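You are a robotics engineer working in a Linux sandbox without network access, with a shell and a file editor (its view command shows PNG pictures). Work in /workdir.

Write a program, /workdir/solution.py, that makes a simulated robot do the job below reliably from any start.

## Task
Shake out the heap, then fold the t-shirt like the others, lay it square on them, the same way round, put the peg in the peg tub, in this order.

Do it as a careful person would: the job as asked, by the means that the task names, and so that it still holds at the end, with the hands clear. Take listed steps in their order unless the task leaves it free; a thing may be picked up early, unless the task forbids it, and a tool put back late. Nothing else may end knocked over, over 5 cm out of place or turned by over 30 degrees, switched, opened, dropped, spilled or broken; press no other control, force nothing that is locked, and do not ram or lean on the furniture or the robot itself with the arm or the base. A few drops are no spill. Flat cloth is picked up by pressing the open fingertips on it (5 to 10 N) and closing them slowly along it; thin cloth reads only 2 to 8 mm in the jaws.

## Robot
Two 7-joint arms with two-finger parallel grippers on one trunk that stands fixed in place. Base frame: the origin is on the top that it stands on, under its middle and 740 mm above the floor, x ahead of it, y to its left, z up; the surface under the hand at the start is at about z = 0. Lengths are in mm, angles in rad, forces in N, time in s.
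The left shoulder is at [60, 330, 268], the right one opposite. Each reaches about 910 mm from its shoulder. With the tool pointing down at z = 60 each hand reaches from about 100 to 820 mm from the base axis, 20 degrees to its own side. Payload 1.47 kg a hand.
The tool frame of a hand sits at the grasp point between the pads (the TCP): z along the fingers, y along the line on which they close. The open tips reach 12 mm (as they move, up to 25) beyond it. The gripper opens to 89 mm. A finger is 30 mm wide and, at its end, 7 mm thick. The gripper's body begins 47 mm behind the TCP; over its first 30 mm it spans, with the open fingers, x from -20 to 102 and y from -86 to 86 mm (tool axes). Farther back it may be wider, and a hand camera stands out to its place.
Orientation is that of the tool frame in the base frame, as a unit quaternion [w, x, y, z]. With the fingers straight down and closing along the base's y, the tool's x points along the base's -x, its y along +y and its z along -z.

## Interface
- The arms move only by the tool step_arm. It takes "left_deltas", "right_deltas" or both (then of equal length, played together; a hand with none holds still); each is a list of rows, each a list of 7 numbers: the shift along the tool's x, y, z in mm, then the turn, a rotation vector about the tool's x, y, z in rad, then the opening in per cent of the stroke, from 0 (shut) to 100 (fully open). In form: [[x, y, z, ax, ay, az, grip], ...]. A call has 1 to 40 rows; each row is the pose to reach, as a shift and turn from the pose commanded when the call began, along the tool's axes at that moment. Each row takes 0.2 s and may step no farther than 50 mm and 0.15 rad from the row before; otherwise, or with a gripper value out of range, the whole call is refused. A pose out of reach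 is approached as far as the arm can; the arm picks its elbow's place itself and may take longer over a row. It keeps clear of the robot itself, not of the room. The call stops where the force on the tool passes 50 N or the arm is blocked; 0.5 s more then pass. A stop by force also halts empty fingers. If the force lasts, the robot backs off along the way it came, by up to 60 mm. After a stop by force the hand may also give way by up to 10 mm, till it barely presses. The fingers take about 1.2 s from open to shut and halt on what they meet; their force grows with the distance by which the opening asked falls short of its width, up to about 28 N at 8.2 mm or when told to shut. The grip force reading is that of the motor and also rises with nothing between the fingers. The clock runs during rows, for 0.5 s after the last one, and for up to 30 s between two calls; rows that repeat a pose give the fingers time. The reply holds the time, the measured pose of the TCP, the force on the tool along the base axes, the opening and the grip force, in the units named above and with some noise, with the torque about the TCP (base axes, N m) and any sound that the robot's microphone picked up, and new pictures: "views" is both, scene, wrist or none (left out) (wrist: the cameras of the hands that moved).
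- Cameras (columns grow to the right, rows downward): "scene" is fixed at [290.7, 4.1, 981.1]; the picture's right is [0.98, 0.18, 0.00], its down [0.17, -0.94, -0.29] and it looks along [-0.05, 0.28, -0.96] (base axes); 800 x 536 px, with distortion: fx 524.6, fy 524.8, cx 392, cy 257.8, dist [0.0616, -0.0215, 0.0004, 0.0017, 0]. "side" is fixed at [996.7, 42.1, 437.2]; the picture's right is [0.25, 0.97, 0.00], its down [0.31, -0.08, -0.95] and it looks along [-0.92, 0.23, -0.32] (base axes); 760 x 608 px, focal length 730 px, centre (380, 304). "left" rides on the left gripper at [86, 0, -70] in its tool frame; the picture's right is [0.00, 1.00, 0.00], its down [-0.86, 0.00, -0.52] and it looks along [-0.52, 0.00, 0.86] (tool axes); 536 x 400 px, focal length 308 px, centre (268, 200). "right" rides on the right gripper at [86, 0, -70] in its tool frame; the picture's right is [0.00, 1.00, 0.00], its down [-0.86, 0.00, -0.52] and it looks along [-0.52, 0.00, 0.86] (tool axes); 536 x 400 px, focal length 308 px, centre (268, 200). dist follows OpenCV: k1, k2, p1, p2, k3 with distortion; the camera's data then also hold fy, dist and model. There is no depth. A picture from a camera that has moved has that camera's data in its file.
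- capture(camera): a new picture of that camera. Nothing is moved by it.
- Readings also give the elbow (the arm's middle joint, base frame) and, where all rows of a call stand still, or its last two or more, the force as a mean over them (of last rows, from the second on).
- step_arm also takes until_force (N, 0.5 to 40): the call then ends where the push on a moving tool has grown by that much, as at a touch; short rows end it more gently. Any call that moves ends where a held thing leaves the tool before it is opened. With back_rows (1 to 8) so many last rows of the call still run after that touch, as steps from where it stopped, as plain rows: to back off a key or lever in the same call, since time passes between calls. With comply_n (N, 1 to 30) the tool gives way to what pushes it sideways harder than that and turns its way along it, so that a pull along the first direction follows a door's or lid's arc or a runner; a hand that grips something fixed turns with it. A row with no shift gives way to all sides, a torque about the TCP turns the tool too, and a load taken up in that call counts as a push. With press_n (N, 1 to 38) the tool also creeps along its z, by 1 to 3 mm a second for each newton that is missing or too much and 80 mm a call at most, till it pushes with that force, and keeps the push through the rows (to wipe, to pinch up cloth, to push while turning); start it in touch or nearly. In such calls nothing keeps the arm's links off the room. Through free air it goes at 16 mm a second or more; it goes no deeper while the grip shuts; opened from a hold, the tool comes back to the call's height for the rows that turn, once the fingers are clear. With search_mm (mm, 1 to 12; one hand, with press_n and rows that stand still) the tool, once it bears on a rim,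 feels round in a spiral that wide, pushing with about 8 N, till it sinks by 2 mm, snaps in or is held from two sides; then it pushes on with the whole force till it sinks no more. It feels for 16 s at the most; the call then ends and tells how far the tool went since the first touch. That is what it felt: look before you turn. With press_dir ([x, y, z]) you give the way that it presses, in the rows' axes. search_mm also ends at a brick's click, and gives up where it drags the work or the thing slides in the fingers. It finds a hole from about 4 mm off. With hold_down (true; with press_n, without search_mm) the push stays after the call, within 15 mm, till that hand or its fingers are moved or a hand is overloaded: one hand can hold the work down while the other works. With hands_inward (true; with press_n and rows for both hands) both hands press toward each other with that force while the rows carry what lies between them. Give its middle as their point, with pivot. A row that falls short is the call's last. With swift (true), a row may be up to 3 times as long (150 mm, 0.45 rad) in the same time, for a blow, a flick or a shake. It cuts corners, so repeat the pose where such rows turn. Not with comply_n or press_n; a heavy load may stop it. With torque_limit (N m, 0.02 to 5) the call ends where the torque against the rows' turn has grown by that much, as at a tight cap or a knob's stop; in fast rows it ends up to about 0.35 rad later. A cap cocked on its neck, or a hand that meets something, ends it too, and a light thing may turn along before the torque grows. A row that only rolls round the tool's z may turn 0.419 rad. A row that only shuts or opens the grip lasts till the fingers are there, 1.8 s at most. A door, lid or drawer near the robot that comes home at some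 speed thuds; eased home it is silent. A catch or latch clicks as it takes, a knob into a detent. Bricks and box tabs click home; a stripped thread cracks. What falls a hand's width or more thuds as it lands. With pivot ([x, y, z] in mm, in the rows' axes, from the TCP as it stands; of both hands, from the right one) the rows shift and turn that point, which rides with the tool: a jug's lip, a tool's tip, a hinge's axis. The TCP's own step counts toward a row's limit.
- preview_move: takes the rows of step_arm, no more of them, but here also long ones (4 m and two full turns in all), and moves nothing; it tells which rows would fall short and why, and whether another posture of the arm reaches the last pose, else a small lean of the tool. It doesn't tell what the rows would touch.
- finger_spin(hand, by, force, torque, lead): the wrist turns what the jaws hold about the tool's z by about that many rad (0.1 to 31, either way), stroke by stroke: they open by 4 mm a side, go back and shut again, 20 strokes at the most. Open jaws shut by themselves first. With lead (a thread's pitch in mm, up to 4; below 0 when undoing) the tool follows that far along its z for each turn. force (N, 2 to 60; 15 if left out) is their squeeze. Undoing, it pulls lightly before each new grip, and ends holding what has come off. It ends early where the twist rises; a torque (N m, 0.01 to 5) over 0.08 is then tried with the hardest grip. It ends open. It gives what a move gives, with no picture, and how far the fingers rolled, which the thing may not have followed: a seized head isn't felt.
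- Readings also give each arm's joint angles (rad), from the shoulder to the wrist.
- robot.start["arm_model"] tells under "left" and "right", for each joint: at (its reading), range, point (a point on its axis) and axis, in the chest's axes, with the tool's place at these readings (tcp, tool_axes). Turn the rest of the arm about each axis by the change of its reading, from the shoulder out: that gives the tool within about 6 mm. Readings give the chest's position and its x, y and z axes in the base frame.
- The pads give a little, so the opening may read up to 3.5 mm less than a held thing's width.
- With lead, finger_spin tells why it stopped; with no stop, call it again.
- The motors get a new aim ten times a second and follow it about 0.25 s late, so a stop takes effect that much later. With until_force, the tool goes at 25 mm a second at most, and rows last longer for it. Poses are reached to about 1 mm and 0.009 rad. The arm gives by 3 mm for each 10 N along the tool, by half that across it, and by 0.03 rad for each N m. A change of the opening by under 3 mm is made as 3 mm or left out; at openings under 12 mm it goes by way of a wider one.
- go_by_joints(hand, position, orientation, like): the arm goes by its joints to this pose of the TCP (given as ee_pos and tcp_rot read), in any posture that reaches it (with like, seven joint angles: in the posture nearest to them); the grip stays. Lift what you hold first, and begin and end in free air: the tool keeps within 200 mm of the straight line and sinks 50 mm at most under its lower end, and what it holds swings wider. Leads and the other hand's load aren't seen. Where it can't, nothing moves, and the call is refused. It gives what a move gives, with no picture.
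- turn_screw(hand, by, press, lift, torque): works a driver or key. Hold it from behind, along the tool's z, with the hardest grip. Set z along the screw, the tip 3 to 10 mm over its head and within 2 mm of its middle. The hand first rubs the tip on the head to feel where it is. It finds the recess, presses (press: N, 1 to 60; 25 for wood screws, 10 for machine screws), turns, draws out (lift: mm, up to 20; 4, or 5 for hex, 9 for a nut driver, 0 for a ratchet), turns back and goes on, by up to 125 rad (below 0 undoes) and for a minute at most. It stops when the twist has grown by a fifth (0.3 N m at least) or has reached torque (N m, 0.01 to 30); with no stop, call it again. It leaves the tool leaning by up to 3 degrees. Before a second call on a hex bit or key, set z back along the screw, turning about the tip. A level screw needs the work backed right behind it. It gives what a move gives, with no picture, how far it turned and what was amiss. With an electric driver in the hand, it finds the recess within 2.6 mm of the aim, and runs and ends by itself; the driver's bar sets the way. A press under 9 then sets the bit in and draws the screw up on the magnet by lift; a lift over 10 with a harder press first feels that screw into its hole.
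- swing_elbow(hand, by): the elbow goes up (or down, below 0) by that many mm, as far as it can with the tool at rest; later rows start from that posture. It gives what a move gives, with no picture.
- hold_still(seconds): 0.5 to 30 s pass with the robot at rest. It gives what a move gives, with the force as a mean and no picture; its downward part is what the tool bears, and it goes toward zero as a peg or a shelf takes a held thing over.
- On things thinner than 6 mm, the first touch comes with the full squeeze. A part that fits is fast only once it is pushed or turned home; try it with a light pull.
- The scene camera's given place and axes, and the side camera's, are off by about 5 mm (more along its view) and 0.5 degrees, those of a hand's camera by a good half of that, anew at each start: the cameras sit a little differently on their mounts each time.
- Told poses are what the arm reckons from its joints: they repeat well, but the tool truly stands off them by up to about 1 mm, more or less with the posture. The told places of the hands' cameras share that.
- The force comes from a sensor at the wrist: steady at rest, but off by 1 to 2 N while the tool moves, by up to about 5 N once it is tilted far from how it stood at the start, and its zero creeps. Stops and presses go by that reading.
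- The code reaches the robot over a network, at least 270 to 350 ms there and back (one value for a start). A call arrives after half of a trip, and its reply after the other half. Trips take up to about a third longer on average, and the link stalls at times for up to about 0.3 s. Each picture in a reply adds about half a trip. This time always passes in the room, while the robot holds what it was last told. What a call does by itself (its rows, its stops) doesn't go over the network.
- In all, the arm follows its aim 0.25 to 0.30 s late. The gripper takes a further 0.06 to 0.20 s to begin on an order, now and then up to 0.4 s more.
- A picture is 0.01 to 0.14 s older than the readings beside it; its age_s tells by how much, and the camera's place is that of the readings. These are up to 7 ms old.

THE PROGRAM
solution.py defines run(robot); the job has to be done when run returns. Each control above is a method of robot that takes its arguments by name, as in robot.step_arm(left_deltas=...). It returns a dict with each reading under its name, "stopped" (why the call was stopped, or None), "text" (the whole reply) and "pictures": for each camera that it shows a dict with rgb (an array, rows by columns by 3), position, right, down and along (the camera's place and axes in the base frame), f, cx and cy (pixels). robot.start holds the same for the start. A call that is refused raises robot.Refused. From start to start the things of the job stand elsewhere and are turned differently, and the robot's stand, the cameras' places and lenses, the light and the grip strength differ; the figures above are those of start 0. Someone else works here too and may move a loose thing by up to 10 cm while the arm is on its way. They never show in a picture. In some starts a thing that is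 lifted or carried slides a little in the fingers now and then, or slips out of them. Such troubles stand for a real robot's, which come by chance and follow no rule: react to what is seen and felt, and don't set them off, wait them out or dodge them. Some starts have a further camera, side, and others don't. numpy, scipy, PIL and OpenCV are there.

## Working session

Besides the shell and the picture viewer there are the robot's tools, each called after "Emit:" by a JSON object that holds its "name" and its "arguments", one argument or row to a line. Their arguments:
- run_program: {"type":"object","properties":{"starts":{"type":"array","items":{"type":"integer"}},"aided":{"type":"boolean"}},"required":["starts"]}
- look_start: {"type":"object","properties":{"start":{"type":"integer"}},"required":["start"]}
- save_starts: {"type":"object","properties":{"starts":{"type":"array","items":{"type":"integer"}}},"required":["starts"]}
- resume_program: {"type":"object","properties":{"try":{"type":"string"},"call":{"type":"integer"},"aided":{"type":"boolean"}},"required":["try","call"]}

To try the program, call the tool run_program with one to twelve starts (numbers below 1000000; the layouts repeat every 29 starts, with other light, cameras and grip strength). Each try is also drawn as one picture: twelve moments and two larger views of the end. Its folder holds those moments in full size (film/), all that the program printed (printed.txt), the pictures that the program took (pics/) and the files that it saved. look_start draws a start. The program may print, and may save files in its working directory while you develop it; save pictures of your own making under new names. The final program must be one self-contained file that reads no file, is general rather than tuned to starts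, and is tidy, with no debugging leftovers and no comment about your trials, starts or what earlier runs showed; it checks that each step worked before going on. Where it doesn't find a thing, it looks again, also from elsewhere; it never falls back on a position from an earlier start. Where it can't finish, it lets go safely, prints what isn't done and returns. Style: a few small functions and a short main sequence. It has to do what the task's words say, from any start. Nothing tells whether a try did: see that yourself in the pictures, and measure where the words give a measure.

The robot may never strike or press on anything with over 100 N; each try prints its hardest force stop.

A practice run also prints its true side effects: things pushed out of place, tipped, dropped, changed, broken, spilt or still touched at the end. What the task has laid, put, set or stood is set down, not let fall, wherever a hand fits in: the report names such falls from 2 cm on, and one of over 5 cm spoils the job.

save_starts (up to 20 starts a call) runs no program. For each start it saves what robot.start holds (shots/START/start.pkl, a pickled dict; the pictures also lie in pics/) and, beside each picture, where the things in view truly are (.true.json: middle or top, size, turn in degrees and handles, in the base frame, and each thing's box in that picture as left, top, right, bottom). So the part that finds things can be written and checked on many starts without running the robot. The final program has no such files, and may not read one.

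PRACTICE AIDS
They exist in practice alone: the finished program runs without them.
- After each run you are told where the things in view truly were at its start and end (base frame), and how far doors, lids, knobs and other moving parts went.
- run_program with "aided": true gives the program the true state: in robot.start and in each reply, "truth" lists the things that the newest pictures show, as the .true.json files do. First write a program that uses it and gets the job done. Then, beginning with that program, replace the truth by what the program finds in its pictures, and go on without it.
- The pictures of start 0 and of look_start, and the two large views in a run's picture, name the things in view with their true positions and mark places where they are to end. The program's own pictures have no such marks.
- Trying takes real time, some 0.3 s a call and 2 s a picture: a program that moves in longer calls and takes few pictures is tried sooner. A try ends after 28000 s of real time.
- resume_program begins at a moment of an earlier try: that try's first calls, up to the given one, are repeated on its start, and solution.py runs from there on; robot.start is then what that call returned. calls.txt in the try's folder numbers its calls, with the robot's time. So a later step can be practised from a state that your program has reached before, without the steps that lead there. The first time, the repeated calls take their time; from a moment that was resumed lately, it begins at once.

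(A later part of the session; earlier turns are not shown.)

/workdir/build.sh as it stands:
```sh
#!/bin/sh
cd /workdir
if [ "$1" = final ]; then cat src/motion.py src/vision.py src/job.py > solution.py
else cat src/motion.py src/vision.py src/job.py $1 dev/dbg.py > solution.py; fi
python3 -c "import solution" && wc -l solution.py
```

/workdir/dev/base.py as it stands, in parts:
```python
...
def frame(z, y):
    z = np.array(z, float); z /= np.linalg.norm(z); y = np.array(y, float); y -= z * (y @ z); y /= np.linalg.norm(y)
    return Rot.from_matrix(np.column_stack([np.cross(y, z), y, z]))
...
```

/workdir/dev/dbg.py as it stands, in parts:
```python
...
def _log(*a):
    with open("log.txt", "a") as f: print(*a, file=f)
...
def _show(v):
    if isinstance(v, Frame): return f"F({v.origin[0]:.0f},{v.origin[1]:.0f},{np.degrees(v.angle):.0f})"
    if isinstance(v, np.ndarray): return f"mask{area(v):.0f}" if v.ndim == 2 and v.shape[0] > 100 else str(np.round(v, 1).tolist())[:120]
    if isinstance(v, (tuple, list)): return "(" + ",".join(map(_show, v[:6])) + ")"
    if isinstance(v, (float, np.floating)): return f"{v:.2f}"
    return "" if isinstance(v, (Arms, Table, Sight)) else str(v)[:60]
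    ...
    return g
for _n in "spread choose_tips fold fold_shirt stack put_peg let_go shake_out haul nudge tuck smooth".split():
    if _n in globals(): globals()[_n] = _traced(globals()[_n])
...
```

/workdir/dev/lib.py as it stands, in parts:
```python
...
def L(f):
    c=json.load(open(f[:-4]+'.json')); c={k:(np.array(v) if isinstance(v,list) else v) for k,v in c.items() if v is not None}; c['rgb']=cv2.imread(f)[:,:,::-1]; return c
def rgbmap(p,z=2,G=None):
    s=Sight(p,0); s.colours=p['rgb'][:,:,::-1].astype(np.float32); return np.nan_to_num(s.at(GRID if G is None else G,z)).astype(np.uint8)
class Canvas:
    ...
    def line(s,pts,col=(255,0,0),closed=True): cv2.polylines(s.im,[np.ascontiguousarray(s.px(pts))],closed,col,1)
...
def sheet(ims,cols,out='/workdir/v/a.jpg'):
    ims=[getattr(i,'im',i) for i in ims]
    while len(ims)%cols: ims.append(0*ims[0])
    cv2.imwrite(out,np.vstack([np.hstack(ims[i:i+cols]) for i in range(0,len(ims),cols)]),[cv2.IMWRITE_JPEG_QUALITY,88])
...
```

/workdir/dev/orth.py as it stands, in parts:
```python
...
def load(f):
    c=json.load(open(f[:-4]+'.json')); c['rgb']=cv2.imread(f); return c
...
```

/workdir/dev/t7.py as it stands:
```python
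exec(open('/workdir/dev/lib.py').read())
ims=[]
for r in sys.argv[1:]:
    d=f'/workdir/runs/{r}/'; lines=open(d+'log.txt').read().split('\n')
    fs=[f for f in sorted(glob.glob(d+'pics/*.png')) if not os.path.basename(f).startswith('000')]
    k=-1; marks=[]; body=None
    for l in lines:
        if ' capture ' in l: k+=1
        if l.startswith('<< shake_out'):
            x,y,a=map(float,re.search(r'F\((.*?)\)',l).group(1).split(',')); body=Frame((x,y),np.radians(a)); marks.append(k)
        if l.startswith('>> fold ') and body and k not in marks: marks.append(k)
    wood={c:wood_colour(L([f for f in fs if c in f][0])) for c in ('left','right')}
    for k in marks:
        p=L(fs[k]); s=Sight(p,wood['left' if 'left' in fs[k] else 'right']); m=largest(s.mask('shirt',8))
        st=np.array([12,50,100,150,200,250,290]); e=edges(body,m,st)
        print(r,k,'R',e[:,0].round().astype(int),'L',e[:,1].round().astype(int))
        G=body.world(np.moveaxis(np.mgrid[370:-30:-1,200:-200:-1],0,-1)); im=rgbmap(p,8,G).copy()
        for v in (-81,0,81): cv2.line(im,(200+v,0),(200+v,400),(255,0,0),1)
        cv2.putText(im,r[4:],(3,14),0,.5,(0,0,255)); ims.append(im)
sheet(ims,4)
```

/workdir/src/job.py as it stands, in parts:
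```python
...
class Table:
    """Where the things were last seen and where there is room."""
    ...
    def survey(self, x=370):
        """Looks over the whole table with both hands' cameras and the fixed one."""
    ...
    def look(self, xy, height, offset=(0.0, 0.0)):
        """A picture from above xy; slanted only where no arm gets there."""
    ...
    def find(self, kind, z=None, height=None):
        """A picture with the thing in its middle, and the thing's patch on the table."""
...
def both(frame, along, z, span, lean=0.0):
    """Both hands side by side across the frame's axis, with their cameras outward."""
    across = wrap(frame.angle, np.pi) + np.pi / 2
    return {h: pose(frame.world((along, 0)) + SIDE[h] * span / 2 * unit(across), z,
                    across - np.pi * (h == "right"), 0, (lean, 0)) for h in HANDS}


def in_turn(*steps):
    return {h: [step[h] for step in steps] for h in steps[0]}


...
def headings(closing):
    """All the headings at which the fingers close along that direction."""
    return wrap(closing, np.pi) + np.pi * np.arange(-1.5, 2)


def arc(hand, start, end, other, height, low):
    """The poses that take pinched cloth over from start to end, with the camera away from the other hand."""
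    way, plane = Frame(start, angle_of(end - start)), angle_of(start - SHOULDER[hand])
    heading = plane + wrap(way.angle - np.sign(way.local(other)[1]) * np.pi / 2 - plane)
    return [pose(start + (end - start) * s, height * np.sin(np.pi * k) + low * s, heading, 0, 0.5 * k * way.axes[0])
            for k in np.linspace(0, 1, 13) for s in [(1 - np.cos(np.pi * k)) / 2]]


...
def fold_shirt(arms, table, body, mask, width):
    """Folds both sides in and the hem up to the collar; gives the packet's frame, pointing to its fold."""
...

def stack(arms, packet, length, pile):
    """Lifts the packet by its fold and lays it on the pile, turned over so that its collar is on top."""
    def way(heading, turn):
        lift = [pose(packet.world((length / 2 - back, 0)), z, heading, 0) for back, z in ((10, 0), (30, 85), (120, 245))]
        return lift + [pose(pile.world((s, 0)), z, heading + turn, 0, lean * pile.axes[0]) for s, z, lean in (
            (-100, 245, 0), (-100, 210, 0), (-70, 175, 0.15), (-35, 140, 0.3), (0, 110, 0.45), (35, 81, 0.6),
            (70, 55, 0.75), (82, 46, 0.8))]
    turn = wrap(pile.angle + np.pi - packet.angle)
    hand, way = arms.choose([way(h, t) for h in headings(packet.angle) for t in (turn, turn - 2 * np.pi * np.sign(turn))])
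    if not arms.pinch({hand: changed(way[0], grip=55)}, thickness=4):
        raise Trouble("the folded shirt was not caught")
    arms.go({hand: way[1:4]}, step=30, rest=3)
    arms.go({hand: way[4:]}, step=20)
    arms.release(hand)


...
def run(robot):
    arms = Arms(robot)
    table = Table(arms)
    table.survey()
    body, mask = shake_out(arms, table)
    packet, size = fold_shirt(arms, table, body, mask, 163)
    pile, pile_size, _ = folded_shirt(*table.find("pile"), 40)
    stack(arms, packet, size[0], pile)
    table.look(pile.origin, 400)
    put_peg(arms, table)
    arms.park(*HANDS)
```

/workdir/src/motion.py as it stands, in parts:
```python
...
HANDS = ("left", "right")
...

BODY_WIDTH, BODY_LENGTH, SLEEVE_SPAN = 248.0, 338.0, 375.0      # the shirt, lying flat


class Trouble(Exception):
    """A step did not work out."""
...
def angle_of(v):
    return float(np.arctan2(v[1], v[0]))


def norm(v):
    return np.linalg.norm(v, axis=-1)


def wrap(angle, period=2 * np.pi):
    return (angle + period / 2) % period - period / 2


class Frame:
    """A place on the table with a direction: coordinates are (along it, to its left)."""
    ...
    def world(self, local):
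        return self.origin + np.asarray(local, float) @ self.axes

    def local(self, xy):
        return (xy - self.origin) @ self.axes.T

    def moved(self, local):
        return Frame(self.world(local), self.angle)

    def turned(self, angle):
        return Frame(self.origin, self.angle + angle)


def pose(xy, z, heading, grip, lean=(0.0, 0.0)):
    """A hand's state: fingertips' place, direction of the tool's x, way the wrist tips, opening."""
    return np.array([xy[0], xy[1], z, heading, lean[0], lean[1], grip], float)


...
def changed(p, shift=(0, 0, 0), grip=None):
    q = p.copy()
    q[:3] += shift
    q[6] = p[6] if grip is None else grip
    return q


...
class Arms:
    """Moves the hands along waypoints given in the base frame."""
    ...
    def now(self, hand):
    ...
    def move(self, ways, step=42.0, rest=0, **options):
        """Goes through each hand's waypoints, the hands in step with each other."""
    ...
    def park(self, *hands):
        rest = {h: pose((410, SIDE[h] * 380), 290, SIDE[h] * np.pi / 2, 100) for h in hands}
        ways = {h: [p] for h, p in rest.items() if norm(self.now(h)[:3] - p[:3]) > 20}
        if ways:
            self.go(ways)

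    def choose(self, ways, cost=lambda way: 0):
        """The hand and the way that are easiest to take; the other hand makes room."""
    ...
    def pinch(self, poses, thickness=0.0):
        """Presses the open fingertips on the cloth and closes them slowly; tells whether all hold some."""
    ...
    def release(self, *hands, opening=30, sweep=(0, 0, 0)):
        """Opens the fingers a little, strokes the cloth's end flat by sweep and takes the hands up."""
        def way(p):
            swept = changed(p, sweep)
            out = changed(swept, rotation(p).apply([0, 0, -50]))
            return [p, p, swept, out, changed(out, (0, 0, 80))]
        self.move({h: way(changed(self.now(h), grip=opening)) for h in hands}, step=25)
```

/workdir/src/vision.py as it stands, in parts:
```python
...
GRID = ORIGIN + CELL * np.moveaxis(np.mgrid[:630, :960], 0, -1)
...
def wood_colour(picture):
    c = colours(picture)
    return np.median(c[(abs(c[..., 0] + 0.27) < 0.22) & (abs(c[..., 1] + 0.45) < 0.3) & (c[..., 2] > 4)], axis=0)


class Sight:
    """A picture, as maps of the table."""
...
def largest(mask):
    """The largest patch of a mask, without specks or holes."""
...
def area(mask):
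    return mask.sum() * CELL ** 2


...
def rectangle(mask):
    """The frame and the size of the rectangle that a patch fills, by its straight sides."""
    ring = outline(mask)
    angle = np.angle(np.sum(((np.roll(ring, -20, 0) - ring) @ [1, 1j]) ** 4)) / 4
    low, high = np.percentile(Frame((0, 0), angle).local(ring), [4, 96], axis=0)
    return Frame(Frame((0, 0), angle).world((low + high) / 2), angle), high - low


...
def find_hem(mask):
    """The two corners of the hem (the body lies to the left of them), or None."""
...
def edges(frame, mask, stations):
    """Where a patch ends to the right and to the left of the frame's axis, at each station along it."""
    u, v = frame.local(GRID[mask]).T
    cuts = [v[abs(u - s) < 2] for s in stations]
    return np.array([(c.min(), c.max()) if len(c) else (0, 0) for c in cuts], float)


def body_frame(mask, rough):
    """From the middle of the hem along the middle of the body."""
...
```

View /workdir/v/a.jpg

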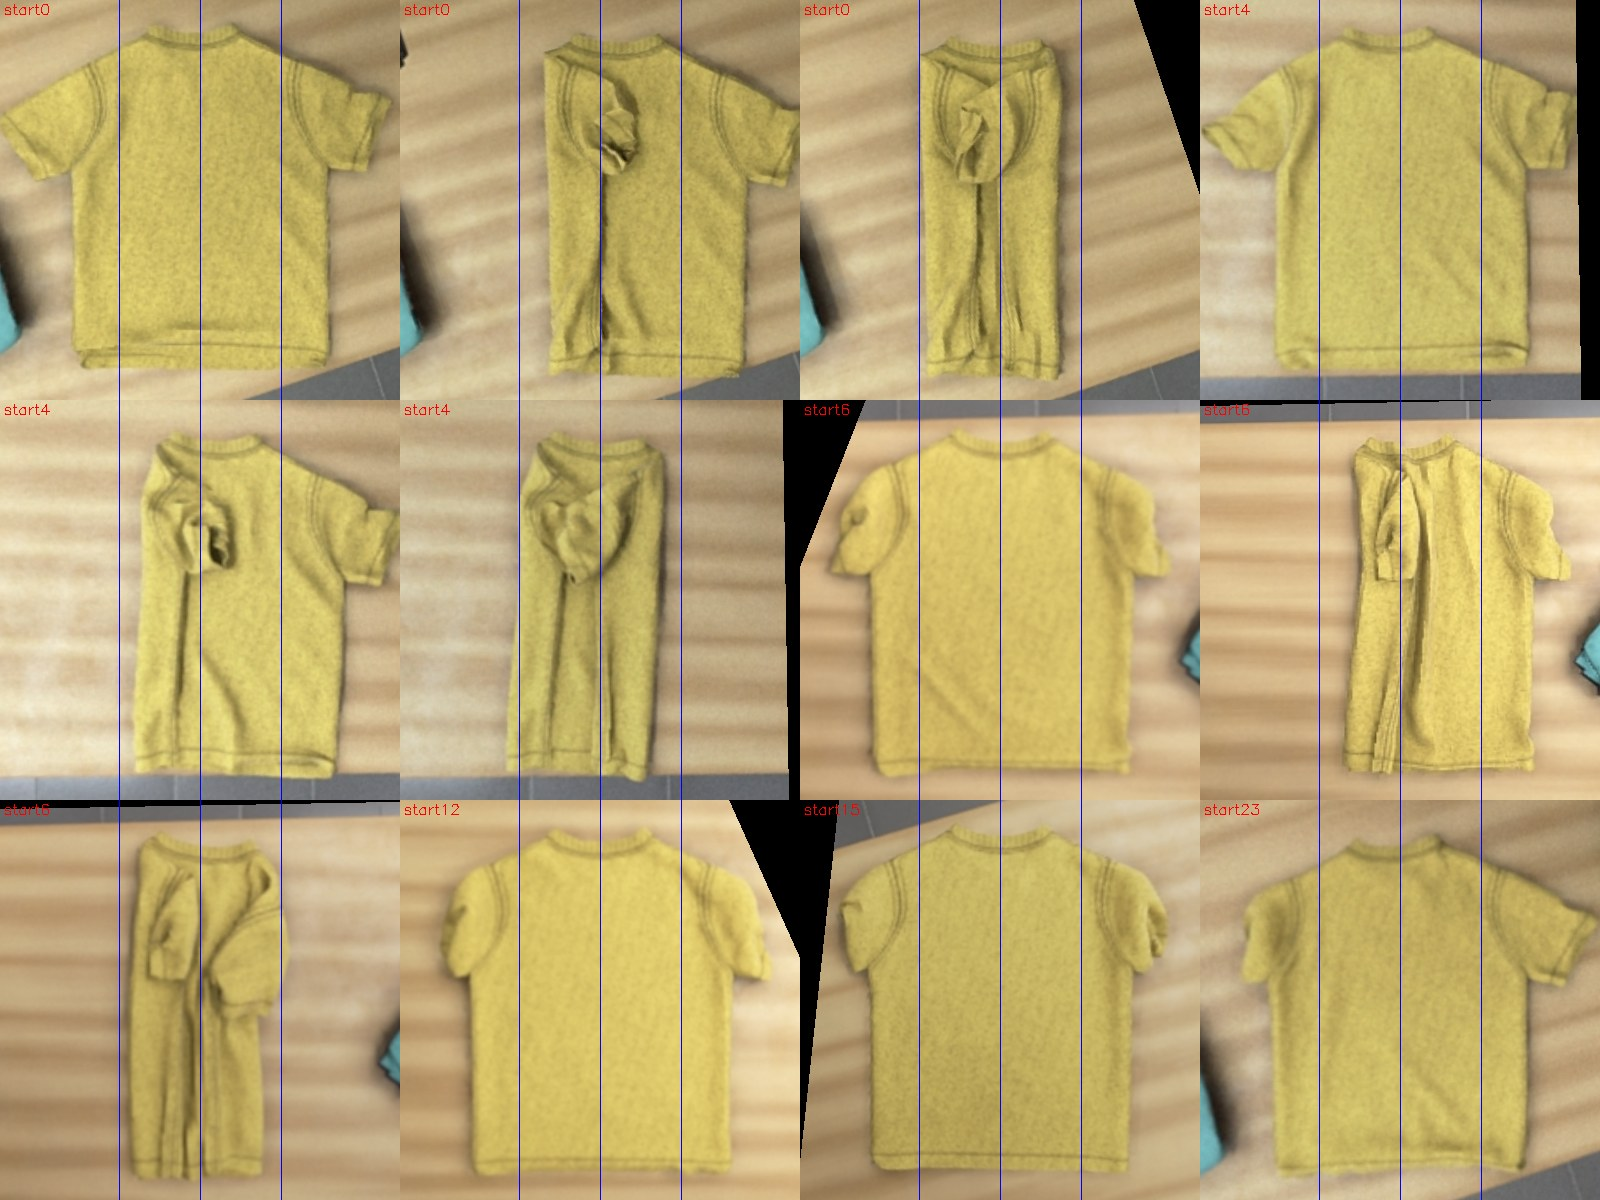

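```bash
cd /workdir && for s in 0 4 6 12 15 23; do echo == $s; grep -n -B4 "<< shake_out" runs/015_start$s/log.txt | cut -c1-150 | grep -E "capture|shake_out"; done; sed -n 48,54p runs/015_start6/calls.txt | cut -c1-200; cat runs/015_start6/printed.txt | head; python3 - <<'E'
import json
d=json.load(open('/workdir/shots/0/pics/000_scene.true.json'))
print(json.dumps(d)[:2500])
E
```

```text
== 0
70:<< shake_out (F(515,64,161),mask94743)
== 4
71:<< shake_out (F(501,214,179),mask91710)
== 6
70:<< shake_out (F(211,110,-1),mask91094)
== 12
107:<< shake_out (F(177,3,-2),mask90844)
== 15
90:<< shake_out (F(257,246,-16),mask92441)
== 23
131:<< shake_out (F(558,115,161),mask89640)
48 132.7 s step_arm
49 133.0 s capture
50 135.0 s step_arm
51 135.3 s capture
52 138.5 s step_arm
53 138.8 s preview_move
54 139.1 s preview_move
{"time_s": 0.0, "things": [{"name": "yellow t-shirt", "centre": [342.0, 98.0, 32.0], "corners": [[420.0, 146.0, 2.0], [293.0, 202.0, 8.0], [243.0, 50.0, 5.0], [416.0, 39.0, 5.0]], "top_z": 109.0, "own_corners": [[287.0, 62.0, 2.0], [326.0, 77.0, 2.0], [421.0, 48.0, 4.0], [306.0, 190.0, 1.0]], "lies_open": 0.25, "neck": [422.0, 143.0, 9.0], "box": [370, 310, 476, 408]}, {"name": "peg", "centre": [388.0, 448.0, 8.0], "size": [19.0, 72.0, 16.0], "yaw": -173.0, "tilt": 0, "foot_top_z": [0.0, 16.0], "box": [473, 180, 484, 217]}, {"name": "peg tub", "top": [217.0, 509.0, 4.0], "size": [104.0, 104.0], "yaw": 90.0}, {"name": "folded teal t-shirt", "centre": [354.0, -163.0, 30.0], "size": [163.0, 178.0, 20.0], "yaw": 96.0, "tilt": 0, "foot_top_z": [20.0, 40.0], "box": [361, 480, 425, 537]}, {"name": "folded pink t-shirt", "centre": [344.0, -171.0, 10.0], "size": [163.0, 178.0, 20.0], "yaw": 94.0, "tilt": 0, "foot_top_z": [-2.0, 22.0], "box": [359, 482, 370, 537]}, {"name":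 "peg tub", "centre": [217.0, 509.0, 25.0], "size": [110.0, 110.0, 50.0], "yaw": 90.0, "tilt": 0, "foot_top_z": [0.0, 50.0], "box": [368, 120, 430, 185]}]}
```

```bash
cd /workdir
cat > dev/f1.py <<'E'

import json, fcntl
def pop():
    with open("/workdir/dev/queue.txt", "r+") as f:
        fcntl.flock(f, fcntl.LOCK_EX)
        lines = f.read().split("\n"); f.seek(0); f.truncate(); f.write("\n".join(lines[1:]))
    return json.loads(lines[0])

def fold(arms, start, end, low, opening, lean=0.5, rise=8, sweep=25, peak=0.45):
    way, span = Frame(start, angle_of(end - start)), norm(end - start)
    hand, arc = arms.choose([[pose(way.world((span * k, 0)), (peak * span + 8) * (1 - abs(2 * k - 1) ** 1.5) + low * k, heading, 0, lean * k * way.axes[0])
                              for k in np.linspace(0, 1, 9)] for heading in headings(way.angle)])
    for _ in range(2):
        if arms.pinch({hand: changed(arc[0], grip=opening)}):
            arms.move({hand: arc[1:]}, step=25)
            break
        arms.release(hand, opening=opening)
    p = changed(arms.now(hand), (0, 0, rise), 24)
    swept = changed(p, (*sweep * way.axes[0], 0))
    arms.move({hand: [p, p, swept, changed(swept, (0, 0, 110))]}, step=25)

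def run(robot):
    P = pop(); _log("PARAMS", P)
    arms = Arms(robot); table = Table(arms); table.survey()
    sight, mask = table.find("shirt")
    hem = find_hem(mask)
    body = body_frame(mask, Frame(hem.mean(axis=0), angle_of(hem[1] - hem[0]) + np.pi / 2))
    _log("<< shake_out", _show(body))
    for side, steps in zip((1, -1), P):
        for what, q in steps:
            u, v = body.local(GRID[mask]).T * [[1], [side]]
            at = u[v > 138].mean() if what == "s" else what
            edge = v[abs(u - at) < 8].max()
            q = dict(q); inset, back = q.pop("inset", 8), q.pop("back", 0)
            opening = q.pop("opening", 30)
            end = 168 - (edge - inset - opening * .445) + back
            fold(arms, body.world((at, side * (edge - inset))), body.world((at, side * end)), q.pop("low", 12), opening, **q)
            sight = table.look(body.world((170, 0)), 500); mask = largest(sight.mask("shirt", 8))
            _log(">> fold done", what)
E
cat > dev/queue.txt <<'E'
[[[40,{}],["s",{}]],[["s",{}],[40,{}]]]
[[[40,{"back":-15}],["s",{"sweep":35,"low":14}]],[[90,{"back":-15}],["s",{"sweep":35,"low":14}]]]
E
./build.sh dev/f1.py
```

```text
786 solution.py
```

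Emit:
{"name": "resume_program", "arguments": {
  "try": "015_start0",
  "call": 51
}}

```text
start 0: the program ran to its end; ended at 238 s after 38 calls; force stops 0; side effects: none; picture: runs/016_start0/film.png
truly, at the start (base frame, mm): yellow t-shirt middle [342.0, 98.0, 32.0], its own corners (two of the hem, then the upper outer ends) [[287.0, 62.0, 2.0], [326.0, 77.0, 2.0], [421.0, 48.0, 4.0], [306.0, 190.0, 1.0]], the middle of its top edge [422.0, 143.0, 9.0], 25% lying open; peg middle [388.0, 448.0, 8.0], turned -173.0 degrees; peg tub top [217.0, 509.0, 4.0], turned 90.0 degrees; folded teal t-shirt middle [354.0, -163.0, 30.0], turned 96.0 degrees; folded pink t-shirt middle [344.0, -171.0, 10.0], turned 94.0 degrees; peg tub middle [217.0, 509.0, 25.0], turned 90.0 degrees
truly, at the end (base frame, mm): yellow t-shirt middle [357.0, 117.0, 7.0], its own corners (two of the hem, then the upper outer ends) [[536.0, 137.0, 12.0], [493.0, 9.0, 19.0], [301.0, 130.0, 18.0], [273.0, 147.0, 19.0]], the middle of its top edge [201.0, 159.0, 2.0], 65% lying open; peg middle [388.0, 448.0, 8.0], turned -173.0 degrees; peg tub top [217.0, 509.0, 4.0], turned 90.0 degrees; folded teal t-shirt middle [354.0, -163.0, 30.0], turned 96.0 degrees; folded pink t-shirt middle [344.0, -171.0, 10.0], turned 94.0 degrees
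```

```bash
cd /workdir && cat > dev/fv.py <<'E'
# fv.py runs... : pictures after each fold in the body frame
exec(open('/workdir/dev/lib.py').read())
ims=[]; N=int(os.environ.get('N',5)); S=float(os.environ.get('S',1.3))
for r in sys.argv[1:]:
    d=f'/workdir/runs/{r}/'; lines=open(d+'log.txt').read().split('\n')
    n=sum(' capture ' in l for l in lines)
    fs=[f for f in sorted(glob.glob(d+'pics/*.png')) if not os.path.basename(f).startswith('000')][-n:]
    k=-1; marks=[]; body=None
    for l in lines:
        if ' capture ' in l: k+=1
        if l.startswith('<< shake_out'):
            x,y,a=map(float,re.search(r'F\((.*?)\)',l).group(1).split(',')); body=Frame((x,y),np.radians(a)); marks.append((k,body))
        if l.startswith('>> fold done'): marks.append((k,body))
    wood={c:wood_colour(L([f for f in fs if c in f][0])) for c in ('left','right')}
    for k,body in marks:
        p=L(fs[k]); s=Sight(p,wood['left' if 'left' in fs[k] else 'right']); m=largest(s.mask('shirt',8))
        e=edges(body,m,np.array([12,50,100,150,200,250,290]))
        print(r,k,'R',e[:,0].round().astype(int),'L',e[:,1].round().astype(int))
        G=body.world(np.moveaxis(np.mgrid[370:-30:-S,200:-200:-S],0,-1)); im=rgbmap(p,8,G).copy()
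        for v in (-80,80): cv2.line(im,(int((200+v)/S),0),(int((200+v)/S),400),(255,0,0),1)
        cv2.putText(im,r,(3,14),0,.5,(0,0,255)); ims.append(im)
    while len(ims)%N: ims.append(0*ims[0])
sheet(ims,N)
E
ls runs/016_start0/pics | head -50; python3 dev/fv.py 016_start0; cut -c1-170 runs/016_start0/log.txt | tail -45
```

```text
069_left.json
069_left.png
072_scene.json
072_scene.png
073_left.json
073_left.png
074_right.json
074_right.png
077_left.json
077_left.png
081_right.json
081_right.png
085_left.json
085_left.png
093_left.json
093_left.png
101_left.json
101_left.png
109_left.json
109_left.png
116_left.json
116_left.png
117_side.json
117_side.png
016_start0 5 R [-128 -128 -128 -128 -168 -184 -145] L [121 128 127 128 172 202 144]
016_start0 6 R [-102 -121 -121 -122 -165 -189 -122] L [ 93  94  94 107 183 167 120]
016_start0 7 R [-105 -121 -121 -122 -165 -189 -122] L [93 93 93 89 86 82 84]
016_start0 8 R [-101  -97  -94  -92  -86  -85  -88] L [92 93 93 94 93 94 90]
016_start0 9 R [-104 -105 -101  -95  -89  -85  -88] L [83 85 88 90 91 92 89]
9 step 150.9 r[371, -91, 426] F[0.1, 0.9, 0.6] w88.9 e[71, -285, 562]  
10 capture {'camera': 'right'}
11 step 156.3 r[410, -381, 314] F[0.1, 0.0, 0.2] w88.9 e[-6, -289, 555]  
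12 step 159.4 l[364, 77, 446] F[-0.4, -0.1, 0.0] w88.9 e[98, 290, 561]  
13 capture {'camera': 'left'}
== find_hem [[475.4, -46.4], [551.6, 182.6]]
== body_frame F(514,64,161)
<< shake_out F(514,64,161)
>> fold (,[437.0, -38.2],[457.2, 20.6],12,30)
14 step 165.0 l[436, -38, 31] F[-0.5, -0.4, 0.4] w26.5 e[252, 268, 487]  
15 step 172.7 l[438, -39, 27] F[0.4, 1.1, 6.9] w2.7 e[253, 265, 485]  
16 step 175.2 l[460, 33, 30] F[-0.5, 0.8, 0.6] w2.3 e[273, 397, 465]  
17 step 177.8 l[468, 57, 148] F[0.0, 0.3, 0.1] w21.4 e[207, 416, 512]  
<< fold None
18 step 180.9 l[299, 96, 405] F[-0.3, 0.0, 0.0] w88.9 e[69, 449, 541]  
19 capture {'camera': 'left'}
>> fold done 40
>> fold (,[246.3, -43.2],[310.2, 142.0],12,30)
20 step 185.0 l[249, -41, 30] F[-0.4, -0.1, 0.0] w26.5 e[59, 204, 538]  
21 step 192.7 l[250, -43, 27] F[0.2, 0.9, 7.1] w3.1 e[57, 200, 536]  
22 step 196.7 l[315, 154, 32] F[-0.3, -0.3, -0.1] w3.1 e[145, 478, 512]  
23 step 199.6 l[322, 178, 150] F[-0.2, 0.4, -0.5] w21.1 e[40, 528, 489]  
<< fold None
24 step 203.4 l[300, 98, 406] F[-0.3, 0.0, 0.3] w88.9 e[67, 450, 541]  
25 capture {'camera': 'left'}
>> fold done s
>> fold (,[350.4, 305.2],[295.7, 146.5],12,30)
26 step 207.5 l[351, 305, 31] F[0.1, -0.5, 0.1] w26.5 e[70, 601, 391]  
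27 step 211.2 l[351, 305, 27] F[-1.0, -1.2, 5.7] w3.5 e[73, 601, 391]  
28 step 214.8 l[292, 137, 31] F[0.1, 0.3, 1.9] w3.1 e[224, 351, 516]  
29 step 217.5 l[284, 112, 149] F[0.2, -0.2, 0.2] w21.1 e[194, 392, 526]  
<< fold None
30 step 220.2 l[300, 95, 406] F[-0.1, 0.0, -0.2] w88.9 e[157, 459, 518]  
31 capture {'camera': 'left'}
>> fold done s
>> fold (,[506.3, 162.9],[506.1, 162.4],12,30)
32 step 224.3 l[507, 161, 32] F[0.0, -0.5, 0.2] w26.5 e[280, 511, 354]  
33 step 228.0 l[508, 160, 27] F[-0.9, -1.4, 7.1] w3.9 e[280, 512, 352]  
34 step 230.6 l[502, 152, 30] F[-0.1, 0.0, -0.2] w3.5 e[315, 406, 401]  
35 step 233.4 l[494, 128, 149] F[-0.8, -0.2, 0.4] w21.4 e[291, 397, 443]  
<< fold None
36 step 236.2 l[300, 97, 406] F[-0.1, -0.4, 0.2] w88.9 e[185, 461, 504]  
37 capture {'camera': 'left'}
>> fold done 40
38 capture {'camera': 'side'}
```

View /workdir/v/a.jpg

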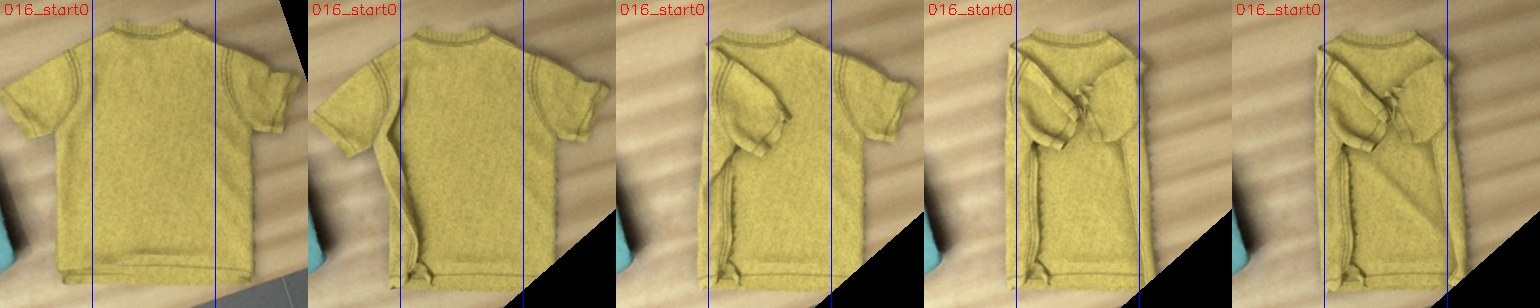

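```bash
cd /workdir && tail -22 runs/015_start0/log.txt | cut -c1-420; tail -12 runs/015_start4/log.txt | cut -c1-420; cat runs/015_start0/printed.txt
```

```text
  File "solution.py", line 726, in g
    try: r = f(*a, **k)
             ~^^^^^^^^^
  File "solution.py", line 637, in fold_shirt
    fold(arms, body.world([(16, v[0]), (16, v[1])]), body.world([(length - 31, v[0]), (length - 31, v[1])]), (130, 130), 20, 45)
    ~~~~^^^^^^^^^^^^^^^^^^^^^^^^^^^^^^^^^^^^^^^^^^^^^^^^^^^^^^^^^^^^^^^^^^^^^^^^^^^^^^^^^^^^^^^^^^^^^^^^^^^^^^^^^^^^^^^^^^^^^^^^
  File "solution.py", line 726, in g
    try: r = f(*a, **k)
             ~^^^^^^^^^
  File "solution.py", line 618, in fold
    if arms.pinch({h: changed(way[0], grip=opening) for h, way in arcs.items()}):
       ~~~~~~~~~~^^^^^^^^^^^^^^^^^^^^^^^^^^^^^^^^^^^^^^^^^^^^^^^^^^^^^^^^^^^^^^^
  File "solution.py", line 210, in pinch
    self.go({h: [changed(p, (0, 0, z)) for z in (130, 30 + thickness, 14 + thickness, 6 + thickness)]
    ~~~~~~~^^^^^^^^^^^^^^^^^^^^^^^^^^^^^^^^^^^^^^^^^^^^^^^^^^^^^^^^^^^^^^^^^^^^^^^^^^^^^^^^^^^^^^^^^^
             for h, p in poses.items()})
             ^^^^^^^^^^^^^^^^^^^^^^^^^^^
  File "solution.py", line 183, in go
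    raise Trouble(self.reply["stopped"] or "a pose is out of reach")
<run_path>.Trouble: stopped in row 25 (left hand): the force on the tool passed its limit at 56 N (the readings are from after the stop) (hand on the other arm); the commanded pose is now the measured one

74 capture {'camera': 'side'}
    if arms.pinch({h: changed(way[0], grip=opening) for h, way in arcs.items()}):
       ~~~~~~~~~~^^^^^^^^^^^^^^^^^^^^^^^^^^^^^^^^^^^^^^^^^^^^^^^^^^^^^^^^^^^^^^^
  File "solution.py", line 210, in pinch
    self.go({h: [changed(p, (0, 0, z)) for z in (130, 30 + thickness, 14 + thickness, 6 + thickness)]
    ~~~~~~~^^^^^^^^^^^^^^^^^^^^^^^^^^^^^^^^^^^^^^^^^^^^^^^^^^^^^^^^^^^^^^^^^^^^^^^^^^^^^^^^^^^^^^^^^^
             for h, p in poses.items()})
             ^^^^^^^^^^^^^^^^^^^^^^^^^^^
  File "solution.py", line 183, in go
    raise Trouble(self.reply["stopped"] or "a pose is out of reach")
<run_path>.Trouble: stopped in row 25 (left hand): the force on the tool passed its limit at 52 N (the readings are from after the stop) (hand on the other arm); the commanded pose is now the measured one

78 capture {'camera': 'side'}
CRASH tion.py", line 183, in go
    raise Trouble(self.reply["stopped"] or "a pose is out of reach")
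<run_path>.Trouble: stopped in row 25 (left hand): the force on the tool passed its limit at 56 N (the readings are from after the stop) (hand on the other arm); the commanded pose is now the measured one
```

View /workdir/runs/015_start0/film.png

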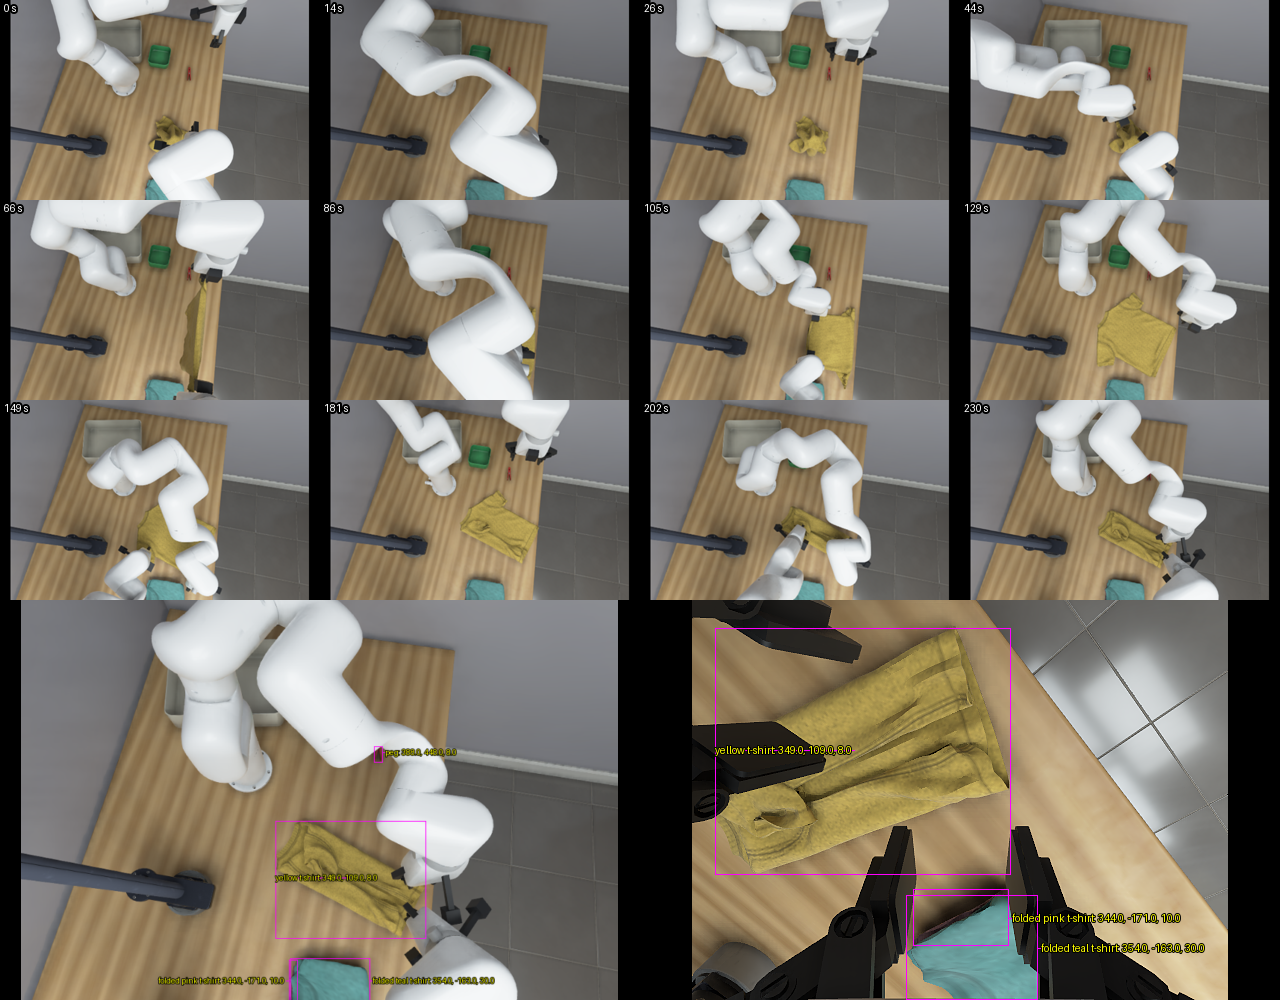

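```bash
cd /workdir && python3 - <<'E'
s=open('src/job.py').read()
a=s.index('def arc(hand, start, end, other, height, low):'); b=s.index('def stack(')
new='''def arch(start, end, low):
    """Shares of the way, places along it and heights at which an edge goes over without dragging the rest."""
    return [(k, start + (end - start) * k, (0.45 * abs(end - start) + 8) * (1 - abs(2 * k - 1) ** 1.5) + low * k)
            for k in np.linspace(0, 1, 9)]


def turn_over(arms, ways, opening, direction):
    """Pinches the cloth at the first poses, takes it through the others and strokes its end flat."""
    for _ in range(3):
        if arms.pinch({h: changed(way[0], grip=opening) for h, way in ways.items()}):
            arms.move({h: way[1:] for h, way in ways.items()}, step=25)
            return arms.release(*ways, opening=24, sweep=(*25 * direction, 0))
        arms.release(*ways, opening=opening)
    raise Trouble("an edge was not caught")


def fold_in(arms, edge, depth):
    """Folds an edge over with one hand, along a line that deep in the cloth; the frame points inward."""
    hand, way = arms.choose([[pose(edge.world((s, 0)), z, heading, 0, 0.5 * k * edge.axes[0])
                              for k, s, z in arch(8, 2 * depth - 17, 18)] for heading in headings(edge.angle)])
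    turn_over(arms, {hand: way}, 30, edge.axes[0])


def fold_sides(arms, table, body, mask):
    """Folds in each side, hem corner first, then sleeve; gives the strip's frame and patch."""
    for side, width in ((1, (BODY_WIDTH + FOLDED_WIDTH) / 2 + 3), (-1, FOLDED_WIDTH)):
        for part in ("hem", "sleeve"):
            u, v = body.local(GRID[mask]).T * [[1], [side]]
            line = np.median([v[abs(u - s) < 2].min() for s in range(40, 150, 20)]) + width
            station = 35 if part == "hem" else u[(u > 150) & (v > v[u > 150].max() - 40)].mean()
            edge = v[abs(u - station) < 8].max()
            fold_in(arms, body.moved((station, side * edge)).turned(-side * np.pi / 2), edge - line)
            mask = table.find("shirt", z=8)[1]
    return body_frame(mask, body), mask


def fold_in_half(arms, table, body, mask):
    """Takes the hem up to the collar with both hands; gives the packet's frame, pointing to its fold, and its size."""
    length, span = body.local(GRID[mask])[:, 0].max(), np.ptp(edges(body, mask, [15])) - 44
    lean = 0.5 * max(np.cos(body.angle), 0)
    arms.park(*HANDS)
    turn_over(arms, in_turn(*[both(body, s, z, span, k * lean) for k, s, z in arch(10, length - 42, 28)]), 38, body.axes[0])
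    frame, size = rectangle(table.find("shirt", z=22, height=400)[1])
    turns = int(np.round(wrap(body.angle + np.pi - frame.angle) / (np.pi / 2)))
    return frame.turned(turns * np.pi / 2), np.roll(size, turns)


'''
s=s[:a]+new+s[b:]
s=s.replace('''    packet, size = fold_shirt(arms, table, body, mask, 163)
''','''    packet, size = fold_in_half(arms, table, *fold_sides(arms, table, body, mask))
''')
open('src/job.py','w').write(s)
s=open('src/motion.py').read()
s=s.replace("# the shirt, lying flat\n","# the shirt, lying flat\nFOLDED_WIDTH = 162.0\n")
open('src/motion.py','w').write(s)
s=open('dev/dbg.py').read()
s=s.replace('"spread choose_tips fold fold_shirt stack','"spread choose_tips fold_in fold_sides fold_in_half stack')
open('dev/dbg.py','w').write(s)
E
cat > dev/fv.py <<'E'
# fv.py runs... : pictures after each fold in the body frame, then packet and pile
exec(open('/workdir/dev/lib.py').read())
ims=[]; N=int(os.environ.get('N',7)); PX=int(os.environ.get('H',230))
def fr(l): x,y,a=map(float,re.search(r'F\((.*?)\)',l).group(1).split(',')); return Frame((x,y),np.radians(a))
for r in sys.argv[1:]:
    d=f'/workdir/runs/{r}/'; lines=open(d+'log.txt').read().split('\n')
    n=sum(' capture ' in l for l in lines)
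    fs=[f for f in sorted(glob.glob(d+'pics/*.png')) if not os.path.basename(f).startswith('000')][-n:]
    k=-1; marks=[]; body=None; pend=None
    for l in lines:
        if ' capture ' in l:
            k+=1
            if pend: marks.append([k,*pend]); pend=None; again=True; continue
            if marks and again and marks[-1][2]==8: marks[-1][0]=k
        if l.startswith(('>>','<<','==')): again=False
        if l.startswith('<< shake_out'): body=fr(l); marks.append([k,body.moved((170,0)),8,200])
        if l.startswith('<< fold_in '): pend=(body.moved((170,0)),8,200)
        if l.startswith('<< fold_in_half'): marks.append([k,fr(l).turned(np.pi),22,130])
        if l.startswith('>> stack'): pile=fr(l[l.rindex('F('):])
        if l.startswith('<< stack'): pend=(pile.turned(np.pi),58,130)
    wood={c:wood_colour(L([f for f in fs if c in f][0])) for c in ('left','right')}
    if os.environ.get('K'): marks=[m for i,m in enumerate(marks) if m[2]!=8 or i==0 or i+1==len(marks) or marks[i+1][2]!=8 or marks[i-1][2]!=8]
    for k,F,z,half in marks:
        p=L(fs[k])
        if 'side' in fs[k]: continue
        s=Sight(p,wood['left' if 'left' in fs[k] else 'right']); m=largest(s.mask('shirt',z)); S=2*half/PX
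        if z==8: e=edges(F,m,np.array([12,50,100,150,200,250,290])-170); t=f"R {e[:,0].round().astype(int)} L {e[:,1].round().astype(int)}"
        else: q=F.local(GRID[m]); t=f"u {q[:,0].min():.0f}..{q[:,0].max():.0f} v {q[:,1].min():.0f}..{q[:,1].max():.0f} area {area(m):.0f}"
        if not os.environ.get('Q') or z!=8: print(r,k,t)
        G=F.world(half-S*np.moveaxis(np.mgrid[:PX,:PX],0,-1)); im=rgbmap(p,z,G).copy()
        a,b=(89,81.5) if z>8 else (170,81)
        cv2.rectangle(im,(int((half-b)/S),int((half-a)/S)),(int((half+b)/S),int((half+a)/S)),(255,0,0),1)
        cv2.putText(im,r,(3,12),0,.4,(0,0,255)); ims.append(im)
    while len(ims)%N and not os.environ.get('K'): ims.append(0*ims[0])
sheet(ims,N)
E
cat > dev/f2.py <<'E'

def put_peg(arms, table): pass
E
./build.sh dev/f2.py
```

```text
753 solution.py
```

Emit:
{"name": "resume_program", "arguments": {
  "try": "015_start0",
  "call": 51
}}

```text
start 0: the program ran to its end; ended at 330 s after 62 calls; force stops 0; side effects: none; picture: runs/017_start0/film.png
truly, at the start (base frame, mm): yellow t-shirt middle [342.0, 98.0, 32.0], its own corners (two of the hem, then the upper outer ends) [[287.0, 62.0, 2.0], [326.0, 77.0, 2.0], [421.0, 48.0, 4.0], [306.0, 190.0, 1.0]], the middle of its top edge [422.0, 143.0, 9.0], 25% lying open; peg middle [388.0, 448.0, 8.0], turned -173.0 degrees; peg tub top [217.0, 509.0, 4.0], turned 90.0 degrees; folded teal t-shirt middle [354.0, -163.0, 30.0], turned 96.0 degrees; folded pink t-shirt middle [344.0, -171.0, 10.0], turned 94.0 degrees; peg tub middle [217.0, 509.0, 25.0], turned 90.0 degrees
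truly, at the end (base frame, mm): yellow t-shirt middle [381.0, -165.0, 54.0], its own corners (two of the hem, then the upper outer ends) [[327.0, -268.0, 18.0], [316.0, -119.0, 52.0], [394.0, -168.0, 49.0], [375.0, -152.0, 51.0]], the middle of its top edge [282.0, -179.0, 42.0], 31% lying open; peg middle [388.0, 448.0, 8.0], turned -173.0 degrees; peg tub top [217.0, 509.0, 4.0], turned 90.0 degrees; folded teal t-shirt middle [354.0, -163.0, 30.0], turned 96.0 degrees; folded pink t-shirt middle [344.0, -171.0, 10.0], turned 94.0 degrees; peg tub middle [217.0, 509.0, 25.0], turned 90.0 degrees
```

Emit:
{"name": "resume_program", "arguments": {
  "try": "015_start6",
  "call": 51
}}

```text
start 6: the program ran to its end; ended at 322 s after 61 calls; force stops 0; side effects: none; picture: runs/018_start6/film.png
truly, at the start (base frame, mm): yellow t-shirt middle [328.0, 122.0, 32.0], its own corners (two of the hem, then the upper outer ends) [[383.0, 158.0, 2.0], [344.0, 143.0, 2.0], [249.0, 171.0, 4.0], [364.0, 30.0, 1.0]], the middle of its top edge [248.0, 77.0, 9.0], 25% lying open; peg middle [480.0, 417.0, 8.0], turned -108.0 degrees; peg tub top [285.0, 461.0, 4.0], turned 66.0 degrees; peg tub middle [285.0, 461.0, 25.0], turned 66.0 degrees; folded teal t-shirt middle [333.0, -168.0, 30.0], turned 54.0 degrees; folded pink t-shirt middle [325.0, -170.0, 10.0], turned 52.0 degrees
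truly, at the end (base frame, mm): yellow t-shirt middle [367.0, -187.0, 56.0], its own corners (two of the hem, then the upper outer ends) [[292.0, -205.0, 51.0], [334.0, -126.0, 51.0], [397.0, -204.0, 45.0], [306.0, -215.0, 59.0]], the middle of its top edge [297.0, -138.0, 49.0], 27% lying open; peg middle [480.0, 417.0, 8.0], turned -108.0 degrees; peg tub middle [285.0, 461.0, 25.0], turned 66.0 degrees; folded teal t-shirt middle [334.0, -168.0, 30.0], turned 54.0 degrees; folded pink t-shirt middle [326.0, -170.0, 10.0], turned 52.0 degrees
```

```bash
cd /workdir; python3 dev/fv.py 017_start0 018_start6
```

```text
017_start0 5 R [-127 -128 -128 -128 -166 -184 -147] L [121 128 127 128 172 202 146]
017_start0 6 R [-122 -121 -122 -122 -166 -189 -126] L [ 82  85  85  95 185 161 118]
017_start0 7 R [-121 -121 -122 -122 -166 -189 -126] L [81 85 85 84 84 81 84]
017_start0 8 R [ -87  -89  -90 -105 -168 -158 -108] L [75 79 81 82 83 81 82]
017_start0 10 R [-87 -89 -93 -89 -86 -84 -83] L [75 80 81 83 85 84 84]
017_start0 12 u -84..85 v -88..88 area 27126
017_start0 14 u -102..82 v -85..90 area 27270
018_start6 5 R [-128 -126 -128 -129 -165 -148 -135] L [128 127 131 131 172 164 140]
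018_start6 6 R [-122 -120 -122 -124 -162 -145 -116] L [ 81  85  89  89 175 148 113]
018_start6 8 R [-123 -120 -123 -126 -163 -145 -119] L [81 84 87 89 89 86 83]
018_start6 9 R [ -86  -83  -86  -97 -139 -143 -100] L [74 78 83 86 86 85 80]
018_start6 10 R [-84 -83 -87 -87 -84 -80 -71] L [74 79 84 86 86 85 80]
018_start6 12 u -83..86 v -87..85 area 26100
018_start6 14 u -108..70 v -84..84 area 24176
```

View /workdir/v/a.jpg

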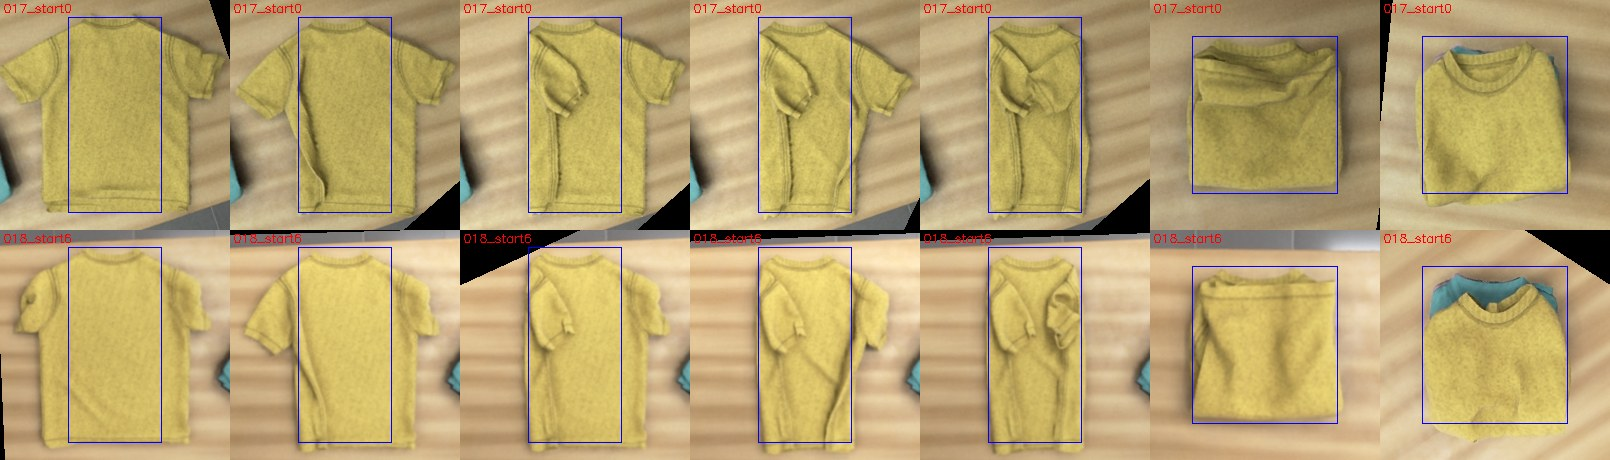

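```bash
cd /workdir; ls runs/017_start0/pics runs/018_start6/pics | tr '\n' ' '; python3 - <<'E'
import cv2,glob,numpy as np
ims=[]
for r in ('017_start0','018_start6'):
    f=cv2.imread(f'runs/{r}/film.png'); ims.append(f[600:])
cv2.imwrite('v/b.jpg',np.vstack(ims))
fs=[sorted(glob.glob(f'runs/{r}/pics/*side.png'))[-1] for r in ('017_start0','018_start6')]
cv2.imwrite('v/c.jpg',np.hstack([cv2.resize(cv2.imread(f)[200:500,0:400],None,fx=2,fy=2) for f in fs]))
E
```

```text
runs/017_start0/pics: 070_left.json 070_left.png 072_scene.json 072_scene.png 073_left.json 073_left.png 074_right.json 074_right.png 077_left.json 077_left.png 081_right.json 081_right.png 085_left.json 085_left.png 093_left.json 093_left.png 101_left.json 101_left.png 109_left.json 109_left.png 116_left.json 116_left.png 118_left.json 118_left.png 129_left.json 129_left.png 131_left.json 131_left.png 134_right.json 134_right.png 144_left.json 144_left.png 146_side.json 146_side.png  runs/018_start6/pics: 070_left.json 070_left.png 072_scene.json 072_scene.png 073_left.json 073_left.png 074_right.json 074_right.png 077_left.json 077_left.png 081_right.json 081_right.png 085_left.json 085_left.png 093_left.json 093_left.png 101_left.json 101_left.png 103_left.json 103_left.png 111_left.json 111_left.png 118_left.json 118_left.png 128_left.json 128_left.png 130_left.json 130_left.png 133_right.json 133_right.png 142_right.json 142_right.png 144_side.json 144_side.png 
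```

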